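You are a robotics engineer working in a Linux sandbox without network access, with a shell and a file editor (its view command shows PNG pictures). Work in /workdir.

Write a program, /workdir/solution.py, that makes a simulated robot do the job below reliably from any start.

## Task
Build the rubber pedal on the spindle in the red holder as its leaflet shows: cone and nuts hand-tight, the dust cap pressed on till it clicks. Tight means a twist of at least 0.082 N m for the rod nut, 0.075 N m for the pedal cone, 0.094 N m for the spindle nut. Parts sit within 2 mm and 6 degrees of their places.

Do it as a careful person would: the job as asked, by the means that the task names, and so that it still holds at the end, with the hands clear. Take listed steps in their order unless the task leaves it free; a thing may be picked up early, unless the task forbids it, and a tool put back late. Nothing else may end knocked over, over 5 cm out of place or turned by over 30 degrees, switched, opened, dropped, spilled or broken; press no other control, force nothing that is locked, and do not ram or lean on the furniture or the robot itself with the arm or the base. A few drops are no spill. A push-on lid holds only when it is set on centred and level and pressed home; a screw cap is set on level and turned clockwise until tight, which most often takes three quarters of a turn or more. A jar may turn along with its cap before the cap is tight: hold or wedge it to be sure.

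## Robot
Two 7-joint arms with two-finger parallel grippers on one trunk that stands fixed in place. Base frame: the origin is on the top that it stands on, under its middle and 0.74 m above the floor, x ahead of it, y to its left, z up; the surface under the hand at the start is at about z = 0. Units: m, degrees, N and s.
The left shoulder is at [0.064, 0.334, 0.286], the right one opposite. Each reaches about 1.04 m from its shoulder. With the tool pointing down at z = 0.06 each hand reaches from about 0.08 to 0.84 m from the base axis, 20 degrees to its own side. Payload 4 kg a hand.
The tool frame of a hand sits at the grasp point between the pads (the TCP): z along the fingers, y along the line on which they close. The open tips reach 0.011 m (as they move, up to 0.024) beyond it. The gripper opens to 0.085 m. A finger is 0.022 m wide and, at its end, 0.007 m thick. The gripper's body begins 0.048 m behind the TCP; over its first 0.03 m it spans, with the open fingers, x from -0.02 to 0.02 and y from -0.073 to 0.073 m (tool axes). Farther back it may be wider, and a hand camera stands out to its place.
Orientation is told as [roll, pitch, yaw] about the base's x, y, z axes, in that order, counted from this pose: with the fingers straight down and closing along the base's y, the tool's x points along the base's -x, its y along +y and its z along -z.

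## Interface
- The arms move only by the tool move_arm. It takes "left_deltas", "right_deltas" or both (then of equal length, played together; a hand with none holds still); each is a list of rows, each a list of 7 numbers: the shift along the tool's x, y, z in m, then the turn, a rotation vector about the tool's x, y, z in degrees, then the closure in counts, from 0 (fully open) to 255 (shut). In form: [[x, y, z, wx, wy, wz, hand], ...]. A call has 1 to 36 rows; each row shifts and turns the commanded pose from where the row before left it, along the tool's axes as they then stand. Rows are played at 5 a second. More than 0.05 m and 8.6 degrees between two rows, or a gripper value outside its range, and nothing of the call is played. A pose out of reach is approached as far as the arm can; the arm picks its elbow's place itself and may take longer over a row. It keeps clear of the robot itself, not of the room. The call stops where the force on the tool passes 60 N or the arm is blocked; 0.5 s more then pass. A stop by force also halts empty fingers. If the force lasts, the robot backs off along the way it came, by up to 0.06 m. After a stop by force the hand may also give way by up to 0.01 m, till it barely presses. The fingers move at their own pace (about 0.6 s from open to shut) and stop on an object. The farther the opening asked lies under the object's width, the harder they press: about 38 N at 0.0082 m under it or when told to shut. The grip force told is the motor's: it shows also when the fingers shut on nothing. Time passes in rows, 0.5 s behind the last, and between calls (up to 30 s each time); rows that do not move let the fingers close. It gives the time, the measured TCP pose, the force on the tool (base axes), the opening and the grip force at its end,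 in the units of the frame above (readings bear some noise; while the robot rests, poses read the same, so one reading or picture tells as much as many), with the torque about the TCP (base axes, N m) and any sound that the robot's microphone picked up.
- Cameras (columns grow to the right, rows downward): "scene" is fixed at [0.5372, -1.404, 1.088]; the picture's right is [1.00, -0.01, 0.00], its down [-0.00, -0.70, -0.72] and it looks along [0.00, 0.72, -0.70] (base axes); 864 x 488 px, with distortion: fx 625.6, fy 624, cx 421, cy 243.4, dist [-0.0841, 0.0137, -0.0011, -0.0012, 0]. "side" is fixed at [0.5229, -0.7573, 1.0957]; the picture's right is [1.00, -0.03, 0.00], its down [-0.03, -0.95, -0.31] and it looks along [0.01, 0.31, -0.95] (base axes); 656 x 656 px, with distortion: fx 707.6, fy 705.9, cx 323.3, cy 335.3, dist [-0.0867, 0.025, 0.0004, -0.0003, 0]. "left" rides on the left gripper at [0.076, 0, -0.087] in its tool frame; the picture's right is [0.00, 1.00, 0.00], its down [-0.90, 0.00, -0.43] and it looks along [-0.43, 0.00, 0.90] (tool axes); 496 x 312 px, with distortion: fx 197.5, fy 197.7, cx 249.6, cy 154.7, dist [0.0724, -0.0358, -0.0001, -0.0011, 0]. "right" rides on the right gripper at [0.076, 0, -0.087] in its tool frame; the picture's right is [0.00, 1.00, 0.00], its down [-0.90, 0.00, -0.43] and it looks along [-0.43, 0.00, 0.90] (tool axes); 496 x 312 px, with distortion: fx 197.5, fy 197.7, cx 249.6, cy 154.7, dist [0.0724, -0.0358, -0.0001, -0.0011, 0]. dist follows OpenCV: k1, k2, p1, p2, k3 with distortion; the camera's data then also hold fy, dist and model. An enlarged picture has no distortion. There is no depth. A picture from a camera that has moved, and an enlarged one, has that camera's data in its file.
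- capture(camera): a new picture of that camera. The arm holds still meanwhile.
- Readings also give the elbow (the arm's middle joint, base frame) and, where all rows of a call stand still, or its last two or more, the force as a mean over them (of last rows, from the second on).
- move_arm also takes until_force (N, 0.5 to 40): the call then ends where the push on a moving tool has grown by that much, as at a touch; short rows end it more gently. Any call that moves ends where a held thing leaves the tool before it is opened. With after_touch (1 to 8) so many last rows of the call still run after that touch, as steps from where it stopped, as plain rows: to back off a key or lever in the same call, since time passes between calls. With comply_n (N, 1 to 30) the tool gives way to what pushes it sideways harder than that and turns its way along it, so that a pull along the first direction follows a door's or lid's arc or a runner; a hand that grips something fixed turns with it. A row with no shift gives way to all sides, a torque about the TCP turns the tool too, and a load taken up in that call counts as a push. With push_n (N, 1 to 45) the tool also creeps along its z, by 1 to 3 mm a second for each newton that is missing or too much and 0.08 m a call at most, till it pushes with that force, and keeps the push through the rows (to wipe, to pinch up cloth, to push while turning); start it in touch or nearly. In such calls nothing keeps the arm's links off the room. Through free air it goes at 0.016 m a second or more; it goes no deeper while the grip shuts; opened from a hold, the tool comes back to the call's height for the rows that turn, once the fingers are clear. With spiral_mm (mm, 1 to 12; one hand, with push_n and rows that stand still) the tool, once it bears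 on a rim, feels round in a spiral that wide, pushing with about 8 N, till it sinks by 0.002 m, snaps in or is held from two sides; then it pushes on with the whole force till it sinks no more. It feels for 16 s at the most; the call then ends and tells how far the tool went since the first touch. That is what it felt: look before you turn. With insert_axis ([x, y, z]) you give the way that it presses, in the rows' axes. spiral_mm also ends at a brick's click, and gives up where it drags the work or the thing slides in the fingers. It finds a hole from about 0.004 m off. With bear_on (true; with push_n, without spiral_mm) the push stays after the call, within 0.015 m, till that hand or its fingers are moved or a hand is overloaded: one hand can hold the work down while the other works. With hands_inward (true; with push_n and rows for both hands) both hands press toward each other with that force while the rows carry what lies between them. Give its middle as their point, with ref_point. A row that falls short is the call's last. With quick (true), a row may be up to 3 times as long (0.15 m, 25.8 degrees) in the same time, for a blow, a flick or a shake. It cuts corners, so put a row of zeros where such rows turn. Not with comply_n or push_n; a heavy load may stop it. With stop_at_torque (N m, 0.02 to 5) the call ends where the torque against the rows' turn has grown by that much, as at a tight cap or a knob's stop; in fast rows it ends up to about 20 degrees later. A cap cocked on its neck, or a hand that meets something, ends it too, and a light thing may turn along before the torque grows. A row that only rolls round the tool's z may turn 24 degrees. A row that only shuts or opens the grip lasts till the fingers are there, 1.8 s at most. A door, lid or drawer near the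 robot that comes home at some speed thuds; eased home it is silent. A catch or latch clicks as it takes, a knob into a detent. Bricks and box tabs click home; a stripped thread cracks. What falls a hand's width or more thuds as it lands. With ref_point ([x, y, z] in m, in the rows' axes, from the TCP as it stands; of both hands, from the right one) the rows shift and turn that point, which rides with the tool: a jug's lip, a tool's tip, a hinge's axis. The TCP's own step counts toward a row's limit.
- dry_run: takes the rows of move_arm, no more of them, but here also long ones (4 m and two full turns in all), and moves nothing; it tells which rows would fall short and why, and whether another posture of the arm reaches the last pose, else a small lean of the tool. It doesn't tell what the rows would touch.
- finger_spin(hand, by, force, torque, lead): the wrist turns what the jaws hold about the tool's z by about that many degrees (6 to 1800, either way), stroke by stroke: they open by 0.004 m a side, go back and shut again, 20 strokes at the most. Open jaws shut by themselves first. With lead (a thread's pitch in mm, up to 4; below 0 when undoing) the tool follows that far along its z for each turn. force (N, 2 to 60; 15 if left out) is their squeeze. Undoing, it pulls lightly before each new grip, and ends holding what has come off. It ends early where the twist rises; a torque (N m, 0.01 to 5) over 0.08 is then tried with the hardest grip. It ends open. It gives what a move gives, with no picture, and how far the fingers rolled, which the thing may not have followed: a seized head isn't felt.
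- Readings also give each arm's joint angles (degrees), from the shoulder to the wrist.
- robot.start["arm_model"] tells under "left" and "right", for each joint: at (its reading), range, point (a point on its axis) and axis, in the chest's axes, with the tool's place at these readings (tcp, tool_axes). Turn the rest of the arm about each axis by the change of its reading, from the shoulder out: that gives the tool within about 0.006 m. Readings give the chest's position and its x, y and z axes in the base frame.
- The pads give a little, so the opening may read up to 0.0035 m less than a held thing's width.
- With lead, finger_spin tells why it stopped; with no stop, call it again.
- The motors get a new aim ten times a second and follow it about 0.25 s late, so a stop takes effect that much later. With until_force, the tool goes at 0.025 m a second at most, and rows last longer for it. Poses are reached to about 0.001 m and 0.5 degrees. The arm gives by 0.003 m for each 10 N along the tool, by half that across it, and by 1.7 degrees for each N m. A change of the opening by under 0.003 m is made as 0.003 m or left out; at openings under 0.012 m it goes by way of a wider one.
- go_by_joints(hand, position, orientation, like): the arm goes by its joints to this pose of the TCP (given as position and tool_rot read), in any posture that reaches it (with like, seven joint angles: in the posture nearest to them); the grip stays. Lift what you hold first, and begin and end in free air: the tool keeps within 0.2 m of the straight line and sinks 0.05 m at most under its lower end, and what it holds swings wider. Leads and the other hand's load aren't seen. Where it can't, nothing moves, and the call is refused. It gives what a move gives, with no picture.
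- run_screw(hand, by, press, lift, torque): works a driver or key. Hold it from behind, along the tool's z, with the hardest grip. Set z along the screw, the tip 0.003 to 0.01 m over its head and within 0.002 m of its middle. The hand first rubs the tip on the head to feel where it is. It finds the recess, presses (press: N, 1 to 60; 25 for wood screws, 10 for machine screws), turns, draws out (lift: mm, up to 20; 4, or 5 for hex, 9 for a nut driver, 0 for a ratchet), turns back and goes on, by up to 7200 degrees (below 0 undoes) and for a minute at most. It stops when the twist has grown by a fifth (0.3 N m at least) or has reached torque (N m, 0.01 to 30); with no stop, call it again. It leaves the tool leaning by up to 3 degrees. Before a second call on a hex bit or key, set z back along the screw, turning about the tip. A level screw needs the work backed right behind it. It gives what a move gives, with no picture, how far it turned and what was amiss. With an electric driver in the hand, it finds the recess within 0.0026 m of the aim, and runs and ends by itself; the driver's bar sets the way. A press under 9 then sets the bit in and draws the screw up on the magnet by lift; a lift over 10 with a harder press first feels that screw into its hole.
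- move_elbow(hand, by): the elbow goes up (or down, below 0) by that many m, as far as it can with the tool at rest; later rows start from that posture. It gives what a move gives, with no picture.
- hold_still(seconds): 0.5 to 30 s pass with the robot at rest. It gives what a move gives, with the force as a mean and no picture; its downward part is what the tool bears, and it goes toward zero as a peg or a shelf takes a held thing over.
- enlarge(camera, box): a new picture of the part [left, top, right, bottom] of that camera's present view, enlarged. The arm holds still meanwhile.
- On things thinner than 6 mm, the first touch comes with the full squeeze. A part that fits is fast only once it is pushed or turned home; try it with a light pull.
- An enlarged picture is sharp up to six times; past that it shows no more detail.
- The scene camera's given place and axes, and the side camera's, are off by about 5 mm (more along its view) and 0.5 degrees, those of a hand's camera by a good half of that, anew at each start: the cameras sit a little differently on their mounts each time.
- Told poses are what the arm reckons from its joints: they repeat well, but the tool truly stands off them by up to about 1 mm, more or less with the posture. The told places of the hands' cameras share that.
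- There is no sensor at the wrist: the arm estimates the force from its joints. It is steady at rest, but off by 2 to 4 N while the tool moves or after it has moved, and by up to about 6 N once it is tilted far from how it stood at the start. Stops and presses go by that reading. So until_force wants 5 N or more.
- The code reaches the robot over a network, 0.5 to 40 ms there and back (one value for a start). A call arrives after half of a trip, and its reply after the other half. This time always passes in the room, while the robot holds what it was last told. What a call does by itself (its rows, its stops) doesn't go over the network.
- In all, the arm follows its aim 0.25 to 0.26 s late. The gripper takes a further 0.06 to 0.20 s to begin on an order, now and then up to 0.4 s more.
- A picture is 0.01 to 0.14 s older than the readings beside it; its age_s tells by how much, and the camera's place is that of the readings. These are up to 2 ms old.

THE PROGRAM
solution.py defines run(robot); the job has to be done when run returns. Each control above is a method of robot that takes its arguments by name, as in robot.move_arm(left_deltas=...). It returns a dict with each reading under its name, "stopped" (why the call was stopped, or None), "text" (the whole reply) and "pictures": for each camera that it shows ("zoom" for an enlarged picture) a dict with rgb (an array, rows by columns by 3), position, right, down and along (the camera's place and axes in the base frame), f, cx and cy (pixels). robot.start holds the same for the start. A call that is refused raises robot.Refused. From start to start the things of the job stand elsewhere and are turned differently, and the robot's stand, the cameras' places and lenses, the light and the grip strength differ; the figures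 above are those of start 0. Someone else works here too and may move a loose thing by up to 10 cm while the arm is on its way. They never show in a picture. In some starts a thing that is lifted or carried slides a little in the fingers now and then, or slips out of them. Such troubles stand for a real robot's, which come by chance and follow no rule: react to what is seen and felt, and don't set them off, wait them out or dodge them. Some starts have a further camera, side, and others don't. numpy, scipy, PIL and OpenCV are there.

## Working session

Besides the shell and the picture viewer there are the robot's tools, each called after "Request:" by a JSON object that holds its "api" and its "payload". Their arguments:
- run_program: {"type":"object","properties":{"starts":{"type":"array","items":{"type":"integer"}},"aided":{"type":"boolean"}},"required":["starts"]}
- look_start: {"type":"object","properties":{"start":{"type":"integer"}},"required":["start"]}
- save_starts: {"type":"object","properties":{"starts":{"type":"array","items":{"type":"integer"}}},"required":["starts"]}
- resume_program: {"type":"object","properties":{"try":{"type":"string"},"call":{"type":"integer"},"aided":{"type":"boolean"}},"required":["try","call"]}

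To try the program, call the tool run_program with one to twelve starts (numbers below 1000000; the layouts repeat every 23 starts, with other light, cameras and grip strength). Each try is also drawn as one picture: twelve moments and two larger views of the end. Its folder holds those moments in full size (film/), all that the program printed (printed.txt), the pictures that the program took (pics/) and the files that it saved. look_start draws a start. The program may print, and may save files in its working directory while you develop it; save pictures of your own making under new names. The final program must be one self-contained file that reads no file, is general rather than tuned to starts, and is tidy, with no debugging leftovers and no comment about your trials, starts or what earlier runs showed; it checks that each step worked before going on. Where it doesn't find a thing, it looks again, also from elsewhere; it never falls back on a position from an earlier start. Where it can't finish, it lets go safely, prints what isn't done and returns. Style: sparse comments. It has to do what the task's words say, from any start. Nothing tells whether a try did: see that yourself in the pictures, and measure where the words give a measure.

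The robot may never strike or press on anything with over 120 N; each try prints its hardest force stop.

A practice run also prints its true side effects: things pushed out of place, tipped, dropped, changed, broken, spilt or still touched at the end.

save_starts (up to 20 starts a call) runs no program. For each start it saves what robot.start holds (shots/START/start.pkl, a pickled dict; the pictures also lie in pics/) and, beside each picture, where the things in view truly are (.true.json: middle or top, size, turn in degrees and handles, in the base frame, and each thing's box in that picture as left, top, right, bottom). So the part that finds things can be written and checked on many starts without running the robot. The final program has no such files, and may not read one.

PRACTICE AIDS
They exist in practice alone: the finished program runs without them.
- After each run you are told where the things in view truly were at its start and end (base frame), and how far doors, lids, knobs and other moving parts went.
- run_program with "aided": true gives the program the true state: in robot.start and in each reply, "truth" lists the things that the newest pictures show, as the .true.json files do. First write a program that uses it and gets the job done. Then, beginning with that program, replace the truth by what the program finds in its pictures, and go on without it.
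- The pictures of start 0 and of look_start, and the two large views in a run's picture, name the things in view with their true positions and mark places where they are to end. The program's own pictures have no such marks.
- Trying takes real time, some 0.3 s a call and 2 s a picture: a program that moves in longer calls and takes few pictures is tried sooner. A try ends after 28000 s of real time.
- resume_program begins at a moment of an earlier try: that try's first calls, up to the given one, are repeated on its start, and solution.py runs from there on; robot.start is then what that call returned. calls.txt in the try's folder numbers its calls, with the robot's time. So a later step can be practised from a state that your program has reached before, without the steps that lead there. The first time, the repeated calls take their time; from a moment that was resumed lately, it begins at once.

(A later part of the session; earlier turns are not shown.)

```bash
cd /workdir && cat src/b_vision.py src/c_space.py
```

```text
# Cameras and edge models. A model is an array of rows: a point on an edge, then the edge's direction.

def circle(radius, z, centre=(0, 0), n=40):
    a = 2 * np.pi * (np.arange(n) + 0.5) / n
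    c, s = np.cos(a), np.sin(a)
    return np.c_[centre[0] + radius * c, centre[1] + radius * s, np.full(n, float(z)), -s, c, np.zeros(n)]


def line(a, b, n=8, margin=0.12):
    a, b = vec(*a), vec(*b)
    return np.c_[a + (b - a) * np.linspace(margin, 1 - margin, n)[:, None], np.tile((b - a) / np.linalg.norm(b - a), (n, 1))]


def polygon(corners, z, spacing=1.5):
    sides = zip(corners, np.roll(corners, -1, 0))
    return np.vstack([line([*a, z], [*b, z], int(np.clip(np.linalg.norm(np.subtract(a, b)) / spacing, 2, 16)))
                      for a, b in sides])


def hexagon(flats, z, centre=(0, 0)):
    return polygon([centre + flats / 3 ** 0.5 * toward(a)[:2] for a in range(30, 390, 60)], z, 1.1)


def oblong(x, y, z, spacing=1.5):
    return polygon([(-x, -y), (x, -y), (x, y), (-x, y)], z, spacing)


def flanks(eye, radius, low, high, centre=(0, 0), n=10):
    """The two outlines of an upright cylinder as seen from eye."""
    away = eye[:2] - centre
    spread = np.degrees(np.arccos(min(1., radius / (np.linalg.norm(away) + 1e-9))))
    if spread < 65:
        return np.zeros((0, 6))
    feet = [centre + radius * toward(bearing(away) + s * spread)[:2] for s in (-1, 1)]
    return np.vstack([line([*f, low], [*f, high], n) for f in feet])


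def placed(model, pose):
    return np.c_[pose(model[:, :3]), model[:, 3:] @ pose.R.T]


def sample(image, uv):
    flat = np.asarray(uv, np.float32).reshape(-1, uv.shape[-2], 2)
    out = cv2.remap(image, flat[..., 0], flat[..., 1], cv2.INTER_LINEAR, borderMode=cv2.BORDER_REPLICATE)
    return out.reshape(uv.shape[:-1] + image.shape[2:])


def edge_field(image, floor):
    """Edge directions as doubled angles, with a length near 1 wherever the contrast is well over floor."""
    gx, gy = (cv2.Sobel(image, cv2.CV_32F, *d, scale=1 / 8) for d in ((1, 0), (0, 1)))
    xx, yy, xy = (gx * gx).sum(2), (gy * gy).sum(2), (gx * gy).sum(2)
    return np.dstack([xx - yy, 2 * xy]) / (xx + yy + floor ** 2)[..., None]


class View:
    """An undistorted picture with its camera's pose (x right, y down, z along)."""

    def __init__(self, picture, correction):
        self.rgb, self.f, self.centre = picture['rgb'], picture['f'], vec(picture['cx'], picture['cy'])
        self.image = cv2.GaussianBlur(self.rgb.astype(np.float32), (0, 0), 0.8)
        self.size = vec(*self.rgb.shape[1::-1])
        u, _, vt = np.linalg.svd(np.c_[picture['right'], picture['down'], picture['along']])
        self.told = Pose(1000 * vec(*picture['position']), u @ vt)
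        self.camera = self.told @ correction

    def project(self, points):
        d = (points - self.camera.p) @ self.camera.R
        return d[..., :2] / np.maximum(d[..., 2:], 1.) * self.f + self.centre

    def on_level(self, uv, z):
        x = (np.asarray(uv, float) - self.centre) / self.f
        ray = np.concatenate([x, np.ones_like(x[..., :1])], -1) @ self.camera.R.T
        return self.camera.p + ray * (z - self.camera.p[2]) / np.minimum(ray[..., 2:], -1e-3)

    def inside(self, uv, border=3):
        return np.all((uv > border) & (uv < self.size - 1 - border), -1)

    def colours(self, points):
        return sample(self.image, self.project(points))

    def trace(self, model):
        uv = self.project(model[..., :3])
        along = self.project(model[..., :3] + 0.1 * model[..., 3:]) - uv
        return uv, along / (np.linalg.norm(along, axis=-1, keepdims=True) + 1e-9)

    def edges(self, model, reach):
        """The picture's edge next to each model point, the normals, and weights by contrast."""
        uv, along = self.trace(model)
        normal = along[:, ::-1] * [1, -1]
        k = np.arange(-reach - 1.5, reach + 1.6, 0.5)
        across = uv[:, None] + normal[:, None] * k[:, None]
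        profile = sum(sample(self.image, across + s * along[:, None]) for s in (-1.5, 0, 1.5)) / 3
        slope, k = np.linalg.norm(profile[:, 4:] - profile[:, :-4], axis=2) / 2, k[2:-2]
        peak = (slope[:, 1:-1] >= slope[:, 2:]) & (slope[:, 1:-1] > slope[:, :-2])
        merit = peak * np.sqrt(slope[:, 1:-1]) * np.exp(-0.75 * (k[1:-1] / reach) ** 2)
        i, j = np.arange(len(uv)), merit.argmax(1) + 1
        a, b, c = slope[i, j - 1], slope[i, j], slope[i, j + 1]
        offset = k[j] + 0.5 * np.clip(0.5 * (a - c) / np.minimum(a - 2 * b + c, -1e-6), -1, 1)
        weight = peak.any(1) * np.clip((b - 2) / 5, 0, 1) * self.inside(uv)
        return uv + normal * offset[:, None], normal, weight

    def agreement(self, models, blur=1.):
        """How well each of a stack of models lies on edges of the picture, 1 at best."""
        field = edge_field(cv2.GaussianBlur(self.image, (0, 0), blur), 3. / (1 + blur / 2))
        uv, along = self.trace(models)
        doubled = np.stack([along[..., 1] ** 2 - along[..., 0] ** 2, -2 * along[..., 0] * along[..., 1]], -1)
        return ((sample(field, uv) * doubled).sum(-1) * self.inside(uv)).mean(-1)

    def top_down(self, centre, z, half, pixel):
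        """The picture redrawn on the level z: the image, its mask and the place of each pixel."""
        x, y = np.meshgrid(*(np.arange(-h, h + pixel / 2, pixel) for h in half))
        places = np.dstack([x + centre[0], y + centre[1], np.full_like(x, z)])
        uv = self.project(places)
        shrink = pixel * self.f / np.linalg.norm(self.camera.p - [*centre[:2], z])
        image = cv2.GaussianBlur(self.image, (0, 0), shrink / 2) if shrink > 1.3 else self.image
        return sample(image, uv), self.inside(uv, 1), places

    def match(self, model, centre, z, half, pixel, yaws):
        """Scores a flat model at every place on the level z; returns the scores, their yaws and the places."""
        size = np.linalg.norm(model[:, :2], axis=1).max()
        image, mask, places = self.top_down(centre, z, np.add(half, size + pixel), pixel)
        field = edge_field(cv2.GaussianBlur(image, (0, 0), 0.6), 2.5) * mask[..., None]
        n = int(np.ceil(size / pixel))
        scores = []
        for yaw in yaws:
            m = placed(model, Pose([0, 0, 0], about_z(yaw)))
            stencil = np.zeros((2 * n + 1, 2 * n + 1, 2), np.float32)
            cell = np.round(m[:, :2] / pixel).astype(int) + n
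            np.add.at(stencil, (cell[:, 1], cell[:, 0]), np.c_[m[:, 4] ** 2 - m[:, 3] ** 2, -2 * m[:, 3] * m[:, 4]])
            scores.append(cv2.matchTemplate(field.astype(np.float32), stencil, cv2.TM_CCORR) / len(m))
        return np.max(scores, 0), np.array(yaws)[np.argmax(scores, 0)], places[n:-n, n:-n]

    def best_match(self, model, centre, z, half, pixel, yaws):
        scores, turns, places = self.match(model, centre, z, (half, half), pixel, yaws)
        i = np.unravel_index(scores.argmax(), scores.shape)
        return Pose(places[i], about_z(turns[i])), float(scores[i])


def fit_edges(views, models_at, spread, reaches=(6, 4, 2.5, 2)):
    """Finds the x, zero to start with and of the given spread, that lays models_at(x) on the views' edges.

    Returns x and the share of model points that lie on an edge.
    """
    spread = np.asarray(spread, float)
    x = np.zeros(len(spread))

    def misses(at, found):
        return np.concatenate([((v.project(m[:, :3]) - f[0]) * f[1]).sum(1) for v, m, f in zip(views, models_at(at), found)])

    for reach in reaches:
        found = [v.edges(m, reach) for v, m in zip(views, models_at(x))]
        contrast = np.concatenate([f[2] for f in found])
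        r = misses(x, found)
        J = np.stack([(misses(x + 1e-3 * d, found) - r) / 1e-3 for d in np.eye(len(x))], 1)
        dx = np.zeros(len(x))
        for i in range(8):
            scale = max(reach * 0.7 ** i, 0.35 * reach)
            w = 0.3 * contrast / (1 + ((r + J @ dx) / scale) ** 2) ** 2
            dx = -np.linalg.solve(J.T @ (J * w[:, None]) + np.diag(spread ** -2.), J.T @ (w * r) + x / spread ** 2)
        x = x + dx
    return x, float(np.mean((contrast > 0.25) & (np.abs(misses(x, found)) < 1.2)))


def fit_pose(views, outline, start, spread, pivot=(0, 0, 0), reaches=(6, 4, 2.5, 2), axes=np.eye(3)):
    """Refines a pose. outline(eye) gives the model; spread limits the shifts along and turns about the axes."""
    models = [outline(start.inverse()(v.camera.p)) for v in views]
    centre = start(pivot)

    def pose_at(x):
        R = turn(axes @ x[3:])
        return Pose(centre + axes @ x[:3] + R @ (start.p - centre), R @ start.R)

    x, share = fit_edges(views, lambda at: [placed(m, pose_at(at)) for m in models], np.maximum(spread, 1e-3), reaches)
    return pose_at(x), share


class Camera:
    """The camera on a hand."""

    def __init__(self, hand):
        self.hand, self.lens = hand, hand.robot.start['pictures'][hand.side]
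        self.correction = Pose([0, 0, 0])
        self.told = hand.pose.inverse() @ View(self.lens, self.correction).told

    @property
    def mount(self):
        return self.told @ self.correction

    def pixel(self, tool, points):
        d = (tool @ self.mount).inverse()(points)
        x = d[..., :2] / np.maximum(d[..., 2:], 1.)
        r2 = np.minimum((x * x).sum(-1, keepdims=True), 2.)
        k = self.lens['dist']
        return x * (1 + k[0] * r2 + k[1] * r2 ** 2) * self.lens['f'] + [self.lens['cx'], self.lens['cy']]

    def look(self, points, margin=0., zoom=6.):
        """An enlarged picture that holds the points with a margin round them."""
        points = np.atleast_2d(points)
        size = vec(*self.lens['rgb'].shape[1::-1])
        uv = self.pixel(self.hand.pose, points)
        extra = margin * self.lens['f'] / np.linalg.norm(self.hand.pose(self.mount.p) - points.mean(0))
        half = size / 2 * np.clip(((np.ptp(uv, axis=0) + 2 * extra) / size).max(), 1 / zoom, 1)
        middle = np.clip((uv.min(0) + uv.max(0)) / 2, half, size - half)
        for _ in range(3):
            reply = self.hand.robot.enlarge(camera=self.hand.side, box=np.r_[middle - half, middle + half].tolist())
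            view = View(reply['pictures']['zoom'], self.correction)
            view.tool = view.told @ self.told.inverse()
            if np.linalg.norm(view.told.p - self.hand.pose(self.told.p)) < 0.35:
                break
            log('MOVING', view.told.p - self.hand.pose(self.told.p))
            self.hand.wait()
        return view

    def tool_for(self, eye, angles):
        R = attitude(angles)
        return Pose(eye - R @ self.mount.p, R)


# Room for the hand. The hand is a cloud of points, the things round it are rounded boxes.

def box_points(xs, ys, zs, spacing):
    axes = [np.linspace(a, b, int(np.ceil(abs(b - a) / spacing)) + 1) for a, b in (xs, ys, zs)]
    grid = np.stack(np.meshgrid(*axes, indexing='ij'), -1)
    shell = np.ones(grid.shape[:3], bool)
    shell[1:-1, 1:-1, 1:-1] = False
    return grid[shell]


BODY = np.vstack([box_points((-20, 20), (-24, 24), (-60, -60), 6),
                  box_points((68, 102), (-13, 13), (-115, -82), 12),
                  box_points((42, 82), (-50, 50), (-170, -126), 20),
                  box_points((-58, -34), (-18, 18), (-125, -84), 13),
                  *(circle(r, z, n=16)[:, :3] for r, z in ((36, -76), (39, -95), (40, -120), (46, -150), (46, -190),
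                                                          (46, -240), (55, -290)))])


def finger_points(gap):
    tip, points = tip_reach(gap), []
    for back in (0, 3, 7, 12, 17, 22, 27, 32, 37, 43, 50, 57):
        wide = np.interp(back, [20, 22, 37, 43], [11, 13.5, 13.5, 19.5])
        outer = np.interp(back, [15, 17, 37, 46], [7.5, 14, 14, 31])
        points.append(box_points((-wide, wide), (gap / 2, gap / 2 + outer), (tip - back, tip - back), 5.6 + back / 10))
    elbow = np.interp(gap, [0, 85], [63, 74])
    points = np.vstack(points + [box_points((-10, 10), (40, elbow), (-92, -52), 20)])
    return np.vstack([points, points * [1, -1, 1]])


def solids(pose, *shapes):
    """Rows for Space. A shape is (x, y, half length, half width, rounding, low, high) in the frame of pose."""
    return [[*pose([x, y, (low + high) / 2]), *pose.R.ravel(), a, b, (high - low) / 2, r] for x, y, a, b, r, low, high in shapes]


def distances(points, rows):
    """From each solid to each point, below zero inside."""
    local = np.abs((points - rows[:, None, :3]) @ rows[:, 3:12].reshape(-1, 3, 3)) - rows[:, None, 12:15]
    side = np.hypot(*np.maximum(local[..., :2], 0).transpose(2, 0, 1)) + np.minimum(local[..., :2].max(2), 0) - rows[:, 15:]
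    end = local[..., 2]
    return np.hypot(np.maximum(side, 0), np.maximum(end, 0)) + np.minimum(np.maximum(side, end), 0)


class Space:
    """Tells where the hand, at some opening and perhaps with a load, is clear of the solids and the bench."""

    def __init__(self, hand, rows, gap, load=np.zeros((0, 3))):
        self.hand, self.rows, self.cloud = hand, np.array(rows), np.vstack([finger_points(gap), BODY, load])
        self.extent = np.linalg.norm(self.rows[:, 12:15], axis=1) + self.rows[:, 15]

    def clearance(self, tool, enough=25.):
        points = tool(self.cloud)
        outside = np.maximum(points.min(0) - self.rows[:, :3], self.rows[:, :3] - points.max(0))
        near = self.rows[np.linalg.norm(np.maximum(outside, 0), axis=1) < self.extent + enough]
        forearm = np.linspace(tool([0, 0, -WRIST_TO_TCP]), self.hand.posture(tool)[3], 4)
        return min(distances(points, near).min(initial=enough), distances(forearm, self.rows).min() - 55)

    def lowest(self, tool):
        return tool(self.cloud)[:, 2].min()

    def between(self, a, b):
        first, last = self.hand.unwound(a), self.hand.unwound(b)
        n = int(np.ceil((np.linalg.norm(b.p - a.p) + 2 * np.linalg.norm(last - first)) / 12)) + 1
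        return [Pose(a.p + (b.p - a.p) * s, attitude(first + (last - first) * s)) for s in np.linspace(0, 1, n + 1)[1:]]

    def passable(self, path, want):
        """Whether the way is in reach and keeps its distance, which near its ends may be as small as it is there."""
        ends = [(end, min(self.clearance(end), self.lowest(end)) - 1) for end in (path[0], path[-1])]
        poses = [pose for a, b in zip(path, path[1:]) for pose in self.between(a, b)]
        spans = [self.hand.posture(end)[0] for end, _ in ends]
        if not all(self.hand.reaches(pose, min(0, 728 - max(spans))) for pose in poses):
            return False
        for pose in poses[3::4] + poses:
            need = min(want, *(room + 0.15 * np.linalg.norm((pose.p - end.p)[:2]) for end, room in ends))
            if min(self.clearance(pose), self.lowest(pose)) < need:
                return False
        return True

    def raised(self, pose, level, angles=None):
        """The pose with its lowest point lifted to level, drawn in toward the shoulder as far as the reach asks."""
        pose = Pose(pose.p, pose.R if angles is None else attitude(angles))
        pose = pose.moved(UP * max(0., level - self.lowest(pose)))
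        inward = -toward(bearing(pose([0, 0, -WRIST_TO_TCP]) - self.hand.shoulder))
        for _ in range(40):
            if self.hand.posture(pose)[0] < 725:
                break
            pose = pose.moved(4 * inward)
        return pose

    def way(self, start, goal, floor):
        """The poses of a free way, which crosses the bench no lower than floor."""
        apart = goal.p - start.p
        for want in (18, 9):
            if min(self.lowest(start), self.lowest(goal)) > floor or np.linalg.norm(apart[:2]) < 25:
                if self.passable([start, goal], want):
                    return [goal]
            for sideways, level in itertools.product((0, -90, 90, -180, 180), (floor, 165, 215, 290)):
                a, b = self.raised(start, level), self.raised(goal, level)
                angles = (self.hand.unwound(a) + self.hand.unwound(b)) / 2
                middle = Pose((a.p + b.p) / 2 + sideways * toward(bearing(apart) + 90), attitude(angles))
                path = [start, a, self.raised(middle, level), b, goal]
                if self.passable(path, want):
                    return path[1:]
        raise Trouble('there is no free way for the hand')
```

```bash
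cd /workdir && cat src/d_parts.py src/e_bench.py
```

```text
# The parts. Each has its origin in the middle of its underside.

ROD, SPINDLE_TOP, ROD_TOP = 29., 139.5, 83.
BOLTS = np.array([(x, y, 11.3) for x in (-49., 49.) for y in (-27., 27.)])
BOLT_HEADS = np.vstack([hexagon(9.85, 0, bolt[:2]) for bolt in BOLTS])
HOLDER_SHAPES = [(0, 0, 57, 35, 0, 0, 11.5), (0, 0, 13, 13, 0, 0, 30), (0, 0, 0, 0, 4, 0, SPINDLE_TOP),
                 *((x, 0, 6, 19, 0, 0, 37) for x in (-ROD, ROD)),
                 *((x, y, 6, 2.5, 0, 0, 47) for x in (-ROD, ROD) for y in (-16.5, 16.5))]
PLATE = polygon([side * (vec(ROD, 0) + 13.2 * toward(a)[:2]) for side in (1, -1) for a in range(-90, 91, 30)], 3, 2.)


def foot(top, eye):
    """The lower edge of the sides under an anticlockwise top edge, where they face the eye."""
    sight = eye - top[:, :3]
    facing = sight[:, 0] * top[:, 4] - sight[:, 1] * top[:, 3] > 0.2 * np.abs(sight[:, 2])
    return top[facing] * [1, 1, 0, 1, 1, 1]


def uprights(corners, height, eye, n=12):
    """The upright edges of a box that the eye sees."""
    corners = np.array(corners, float)
    along, sight = np.roll(corners, -1, 0) - corners, eye - np.c_[corners, np.full(len(corners), height)]
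    along /= np.linalg.norm(along, axis=1, keepdims=True)
    facing = sight[:, 0] * along[:, 1] - sight[:, 1] * along[:, 0] > 0.1 * np.abs(sight[:, 2])
    seen = corners[facing | np.roll(facing, 1)]
    return np.vstack([np.zeros((0, 6))] + [line([*c, 0], [*c, height], n, 0.05) for c in seen])


def round_outline(height, radius, *inner):
    def outline(eye):
        top = circle(radius, height, n=48)
        steep = np.linalg.norm(eye[:2]) < 0.15 * (eye[2] - height) + radius
        sides = [] if steep or height < 5 else [flanks(eye, radius, 0, height, n=int(height / 2.5))]
        return np.vstack([top, *(circle(r, height, n=28) for r in inner), foot(top, eye), *sides])
    return outline


def nut_outline(flats, hole, height):
    return lambda eye: np.vstack([hexagon(flats, height), circle(hole, height, n=20), foot(hexagon(flats, height), eye)])


def tip_outline(radius, flat, height, centre=(0, 0)):
    """The chamfered end of the spindle or of a rod."""
    def outline(eye):
        rim = circle(radius, height - radius + flat, centre, 32)
        far = (rim[:, :2] - centre) @ (eye[:2] - centre) < 0.2 * radius * (eye[2] - height)
        return np.vstack([circle(flat, height, centre, 24), rim[far]])
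    return outline


def inner_plate_outline(eye):
    return np.vstack([PLATE, circle(4.65, 3, n=24)])


def outer_plate_outline(eye):
    return np.vstack([PLATE, circle(9.15, 3, n=32), circle(3.3, 3, (-ROD, 0), 16), circle(3.3, 3, (ROD, 0), 16)])


def block_top_outline(eye):
    half = [(-12, -12.3), (13, -12.3), (13, -8), (6, -8)]
    return polygon(half + [(x, -y) for x, y in half[::-1]], 66, 1.2)


def block_outline(eye):
    corners = [(-12, -12.3), (13, -12.3), (13, 12.3), (-12, 12.3)]
    return np.vstack([block_top_outline(eye), circle(3.35, 66, n=24), uprights(corners, 66, eye),
                      foot(polygon(corners, 66, 2.), eye)])


def reflector_outline(eye):
    corners = [(-1.65, -7.25), (1.65, -7.25), (1.65, 7.25), (-1.65, 7.25)]
    top = polygon(corners, 50.3, 0.9)
    return np.vstack([top, uprights(corners, 50.3, eye), foot(top, eye)])


def rods_outline(eye):
    return np.vstack([ROD_END(eye - [x, 0, 0]) + [x, 0, 0, 0, 0, 0] for x in (-ROD, ROD)])


SPINDLE, ROD_END = tip_outline(4, 2.6, SPINDLE_TOP), tip_outline(3, 1.7, ROD_TOP)


class Kind:
    """What the parts of one name have in common.

    rest: the height of the underside as the part is laid out. seat: its height in the pedal. period: the turn after
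    which it looks the same, 0 if round. holds: pairs of a heading in its frame and the width across it there.
    pinch: the height where the pads bear. depth: how far they reach below that. tilt: the best tilt of the hand.
    """

    def __init__(self, name, outline, shapes, rest, seat, period, holds, pinch, depth, tilt=0):
        self.name, self.outline, self.shapes, self.rest, self.seat, self.period = name, outline, shapes, rest, seat, period
        self.holds, self.pinch, self.depth, self.tilt = holds, pinch, depth, tilt
        self.height = max(shape[6] for shape in shapes)
        self.hull = np.vstack([circle(r + 1e-3, z, (x + i * a, y + j * b), 8 if r else 1)[:, :3]
                               for x, y, a, b, r, low, high in shapes for z in np.linspace(low, high, 2 + int((high - low) / 12))
                               for i in np.linspace(-1, 1, 1 + int(np.ceil(a / 5))) for j in np.linspace(-1, 1, 1 + int(np.ceil(b / 5)))])


def round_kind(name, radius, height, inner, rest, seat, pinch, depth, tilt=0):
    return Kind(name, round_outline(height, radius, *inner), [(0, 0, 0, 0, radius, 0, height)], rest, seat, 0,
                [(a, 2 * radius) for a in range(0, 360, 15)], pinch, depth, tilt)


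def nut_kind(name, flats, hole, height, seat):
    return Kind(name, nut_outline(flats, hole, height), [(0, 0, 0, 0, flats / 3 ** 0.5, 0, height)], 0, seat, 60,
                [(a, flats) for a in range(30, 390, 60)], height / 2 + 1, height / 2 - 1)


SEAL = round_kind('dust seal', 12, 4, [6.1, 7], 19, 30, 2, 4.5, 25)
RACE = round_kind('ball race', 10.3, 3.2, [6.5], 19, 34, 2, 4.5, 25)
WASHER = round_kind('brass washer', 8.7, 2, [4.7], 19, 128, 1, 2.5)
BARREL = round_kind('barrel', 8.3, 66, [5.75], 0, 41, 56, 12)
CUP = round_kind('race cup', 12.6, 11, [11.6], 0, 107, 8, 3.5)
CONE = round_kind('cone', 9.4, 13.5, [4.6], 0, 115, 9, 4)
CAP = round_kind('dust cap', 13.6, 32, [], 0, 112, 22, 8)
ROD_NUT = nut_kind('rod nut', 11.7, 3.35, 8, 110)
SPINDLE_NUT = nut_kind('spindle nut', 13, 4.4, 7, 130)
INNER_PLATE = Kind('inner plate', inner_plate_outline,
                   [(0, 0, ROD, 0, 13.2, 0, 3), (-ROD, 0, 0, 0, 3, 0, ROD_TOP), (ROD, 0, 0, 0, 3, 0, ROD_TOP)],
                   3.7, 38, 180, [(90, 2 * ROD + 6), (270, 2 * ROD + 6)], 71, 12)
OUTER_PLATE = Kind('outer plate', outer_plate_outline, [(0, 0, ROD, 0, 13.2, 0, 3)], 12, 107, 180,
                   [(0, 26.4), (180, 26.4)], 1.5, 4.5, 20)
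BLOCK = Kind('tread block', block_outline, [(0.5, 0, 12.5, 12, 0, 0, 66)], 0, 41, 360,
             [(0, 24), (180, 24)], 56, 12)
REFLECTOR = Kind('reflector', reflector_outline, [(0, 0, 1.7, 7.3, 0, 0, 50.5)], 5, 56, 180,
                 [(0, 14.7), (180, 14.7), (90, 3.4), (270, 3.4)], 45, 7)


class Part:
    def __init__(self, kind, pose):
        self.kind, self.pose, self.fitted = kind, pose, False

    @property
    def top(self):
        return self.pose([0, 0, self.kind.height])

    def solids(self):
        return solids(self.pose, *self.kind.shapes)


def search(view, outline, start, shifts, blur):
    """The best of the shifted poses, and how well it lies on the picture's edges."""
    model = placed(outline(start.inverse()(view.camera.p)), start)
    scores = view.agreement(model + np.pad(shifts, ((0, 0), (0, 3)))[:, None], blur)
    return start.moved(shifts[scores.argmax()]), float(scores.max())


def lattice(*axes):
    return np.array(list(itertools.product(*axes)), float)


def steps(half, step):
    return np.arange(-int(half / step), int(half / step) + 1) * step


def spot(view, outline, start, half=3., spread=(1, 1, 0.3, 0.1, 0.1, 1)):
    """Finds a thing that stands within half of where it is expected."""
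    pixel = np.linalg.norm(view.camera.p - start.p) / view.f
    step = max(2 * pixel, half / 16)
    pose, _ = search(view, outline, start, lattice(steps(half, step), steps(half, step), [0]), 0.7 * step / pixel)
    return fit_pose([view], outline, pose, spread, reaches=(4, 3, 2.5, 2))


class Bench:
    """Knows what stands where, and takes the hand round it."""

    def __init__(self, robot):
        self.robot, self.hand = robot, Hand(robot, 'right')
        self.camera = Camera(self.hand)
        self.parts, self.scenery = [], {}
        self.holder = self.held = self.grip = None

    def obstacles(self, without=()):
        rows = [row for group in self.scenery.values() for row in group]
        return rows + [row for part in self.parts if part is not self.held and part not in without for row in part.solids()]

    def space(self):
        load = self.grip(self.held.kind.hull) if self.held else np.zeros((0, 3))
        return Space(self.hand, self.obstacles(), self.hand.gap, load)

    def travel(self, goal, floor=105.):
        self.hand.move(*self.space().way(self.hand.pose, goal, floor))
        self.hand.raise_elbow()

    def overlook(self, point, distance, heading=None, aside=(0, 0, 0)):
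        """Brings the camera as nearly over the point as the reach and the room allow."""
        space, ahead = self.space(), bearing(point - self.hand.shoulder)
        heading = ahead if heading is None else ahead + wrap(heading - ahead)
        options = sorted(itertools.product((0, 40, 80, 130, 200), (0, 40, 80, 130), (0, 15, 30, 45), steps(150, 30)),
                         key=lambda o: o[0] + o[1] + o[2] + abs(ahead + o[3] - heading) / 3)
        for back, higher, tilt, side in options:
            tool = self.camera.tool_for(point + aside + (distance + higher) * UP - back * toward(ahead), [ahead + side, tilt, 0])
            if self.hand.reaches(tool, 6) and self.sees(tool, point) and min(space.clearance(tool), space.lowest(tool) - 50) > 19:
                return self.travel(tool)
        raise Trouble('a place cannot be looked at')

    def sees(self, tool, point):
        u, v = self.camera.pixel(tool, point) / self.camera.lens['rgb'].shape[1::-1]
        return 0.15 < u < 0.85 and 0.12 < v < 0.52

    def park_left_hand(self):
        left = Hand(self.robot, 'left')
        out = toward(bearing(left.pose.p - left.shoulder))
        left.play(left.rows(left.shoulder * [1, 1, 0] + 200 * out + 500 * UP, left.angles, 40))

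    def find_holder(self):
        """Looks over the bench for a red thing with the holder's four bolts."""
        for ahead, out in ((-10, 500), (20, 450), (-40, 450), (0, 620)):
            eye = self.hand.shoulder * [1, 1, 0] + out * toward(ahead) + 480 * UP
            self.hand.move(self.camera.tool_for(eye, [ahead, 15 + (out > 600) * 25, 0]))
            self.hand.raise_elbow()
            image, mask, places = self.camera.look(self.hand.pose([0, 0, 300]), 1000).top_down(eye + 90 * toward(ahead), 8, (400, 400), 2.)
            r, g, b = image.transpose(2, 0, 1)
            red = cv2.morphologyEx(np.uint8(mask & (r > 1.5 * g) & (g < 1.35 * b) & (r > 40)), cv2.MORPH_CLOSE, np.ones((5, 5)))
            count, labels = cv2.connectedComponents(red)
            middles = [places[labels == k].mean(0) for k in range(1, count) if 900 < (labels == k).sum() < 3500]
            found = [self.camera.look(m, 90).best_match(BOLT_HEADS, m, BOLTS[0, 2], 25, 0.8, range(-90, 90, 2)) for m in middles]
            pose, score = max(found, key=lambda f: f[1], default=(None, 0))
            if score > 0.6:
                self.holder = Pose(pose.p * [1, 1, 0], pose.R)
                self.scenery['holder'] = solids(self.holder, *HOLDER_SHAPES)
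                return
        raise Trouble('the red holder was not found')

    def calibrate(self):
        """Finds how the camera sits on the hand, and where the holder is, from views all round the holder."""
        sightings, ahead = [], bearing(self.holder.p - self.hand.shoulder)
        for side, tilt, out, z in ((-110, 0, 30, 265), (-100, 30, 0, 300), (-50, 0, 60, 265), (-10, 30, -40, 300),
                                   (0, 0, 0, 290), (50, 0, 50, 265), (70, 25, 0, 320), (100, 0, 30, 290)):
            tool = self.camera.tool_for(self.holder.p + out * toward(ahead + side) + z * UP, [ahead + side, tilt, 0])
            if not self.hand.reaches(tool) or self.space().clearance(tool) < 12:
                continue
            self.travel(tool)
            view = self.camera.look(self.holder(BOLTS), 14)
            pose, _ = view.best_match(BOLT_HEADS, self.holder.p, BOLTS[0, 2], 14, 0.5, self.holder.yaw + steps(3, 1.5))
            pose, share = fit_pose([view], lambda eye: BOLT_HEADS, pose, [2, 2, 4, 2, 2, 2])
            if share < 0.6:
                continue
            sightings += [(view, bolt, view.project(pose(bolt * [1, 1, 0]))) for bolt in BOLTS]
            foot = Pose(pose.p - BOLTS[0, 2] * UP, pose.R)
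            view = self.camera.look(foot(SPINDLE_TOP * UP), 11)
            pose, share = spot(view, SPINDLE, foot, 4, [1, 1, 1, 0, 0, 0])
            if share > 0.5:
                sightings.append((view, SPINDLE_TOP * UP, view.project(pose(SPINDLE_TOP * UP))))
        if len(sightings) < 16:
            raise Trouble('the holder was not seen well enough')

        def unknowns(x):
            return Pose(x[:3], turn(x[3:6])), Pose(self.holder.p + x[6:9], about_z(self.holder.yaw + x[9]))

        def misses(x):
            correction, holder = unknowns(x)
            out = []
            for view, point, pixel in sightings:
                view.camera = view.told @ correction
                out.append((view.project(holder(point)) - pixel) / view.f * np.linalg.norm(holder(point) - view.camera.p))
            return np.r_[np.ravel(out) / 0.25, x / [3, 3, 3, 0.4, 0.4, 0.4, 10, 10, 0.3, 3]]

        self.camera.correction, self.holder = unknowns(least_squares(misses, np.zeros(10), loss='soft_l1').x)
        self.scenery['holder'] = solids(self.holder, *HOLDER_SHAPES)
```

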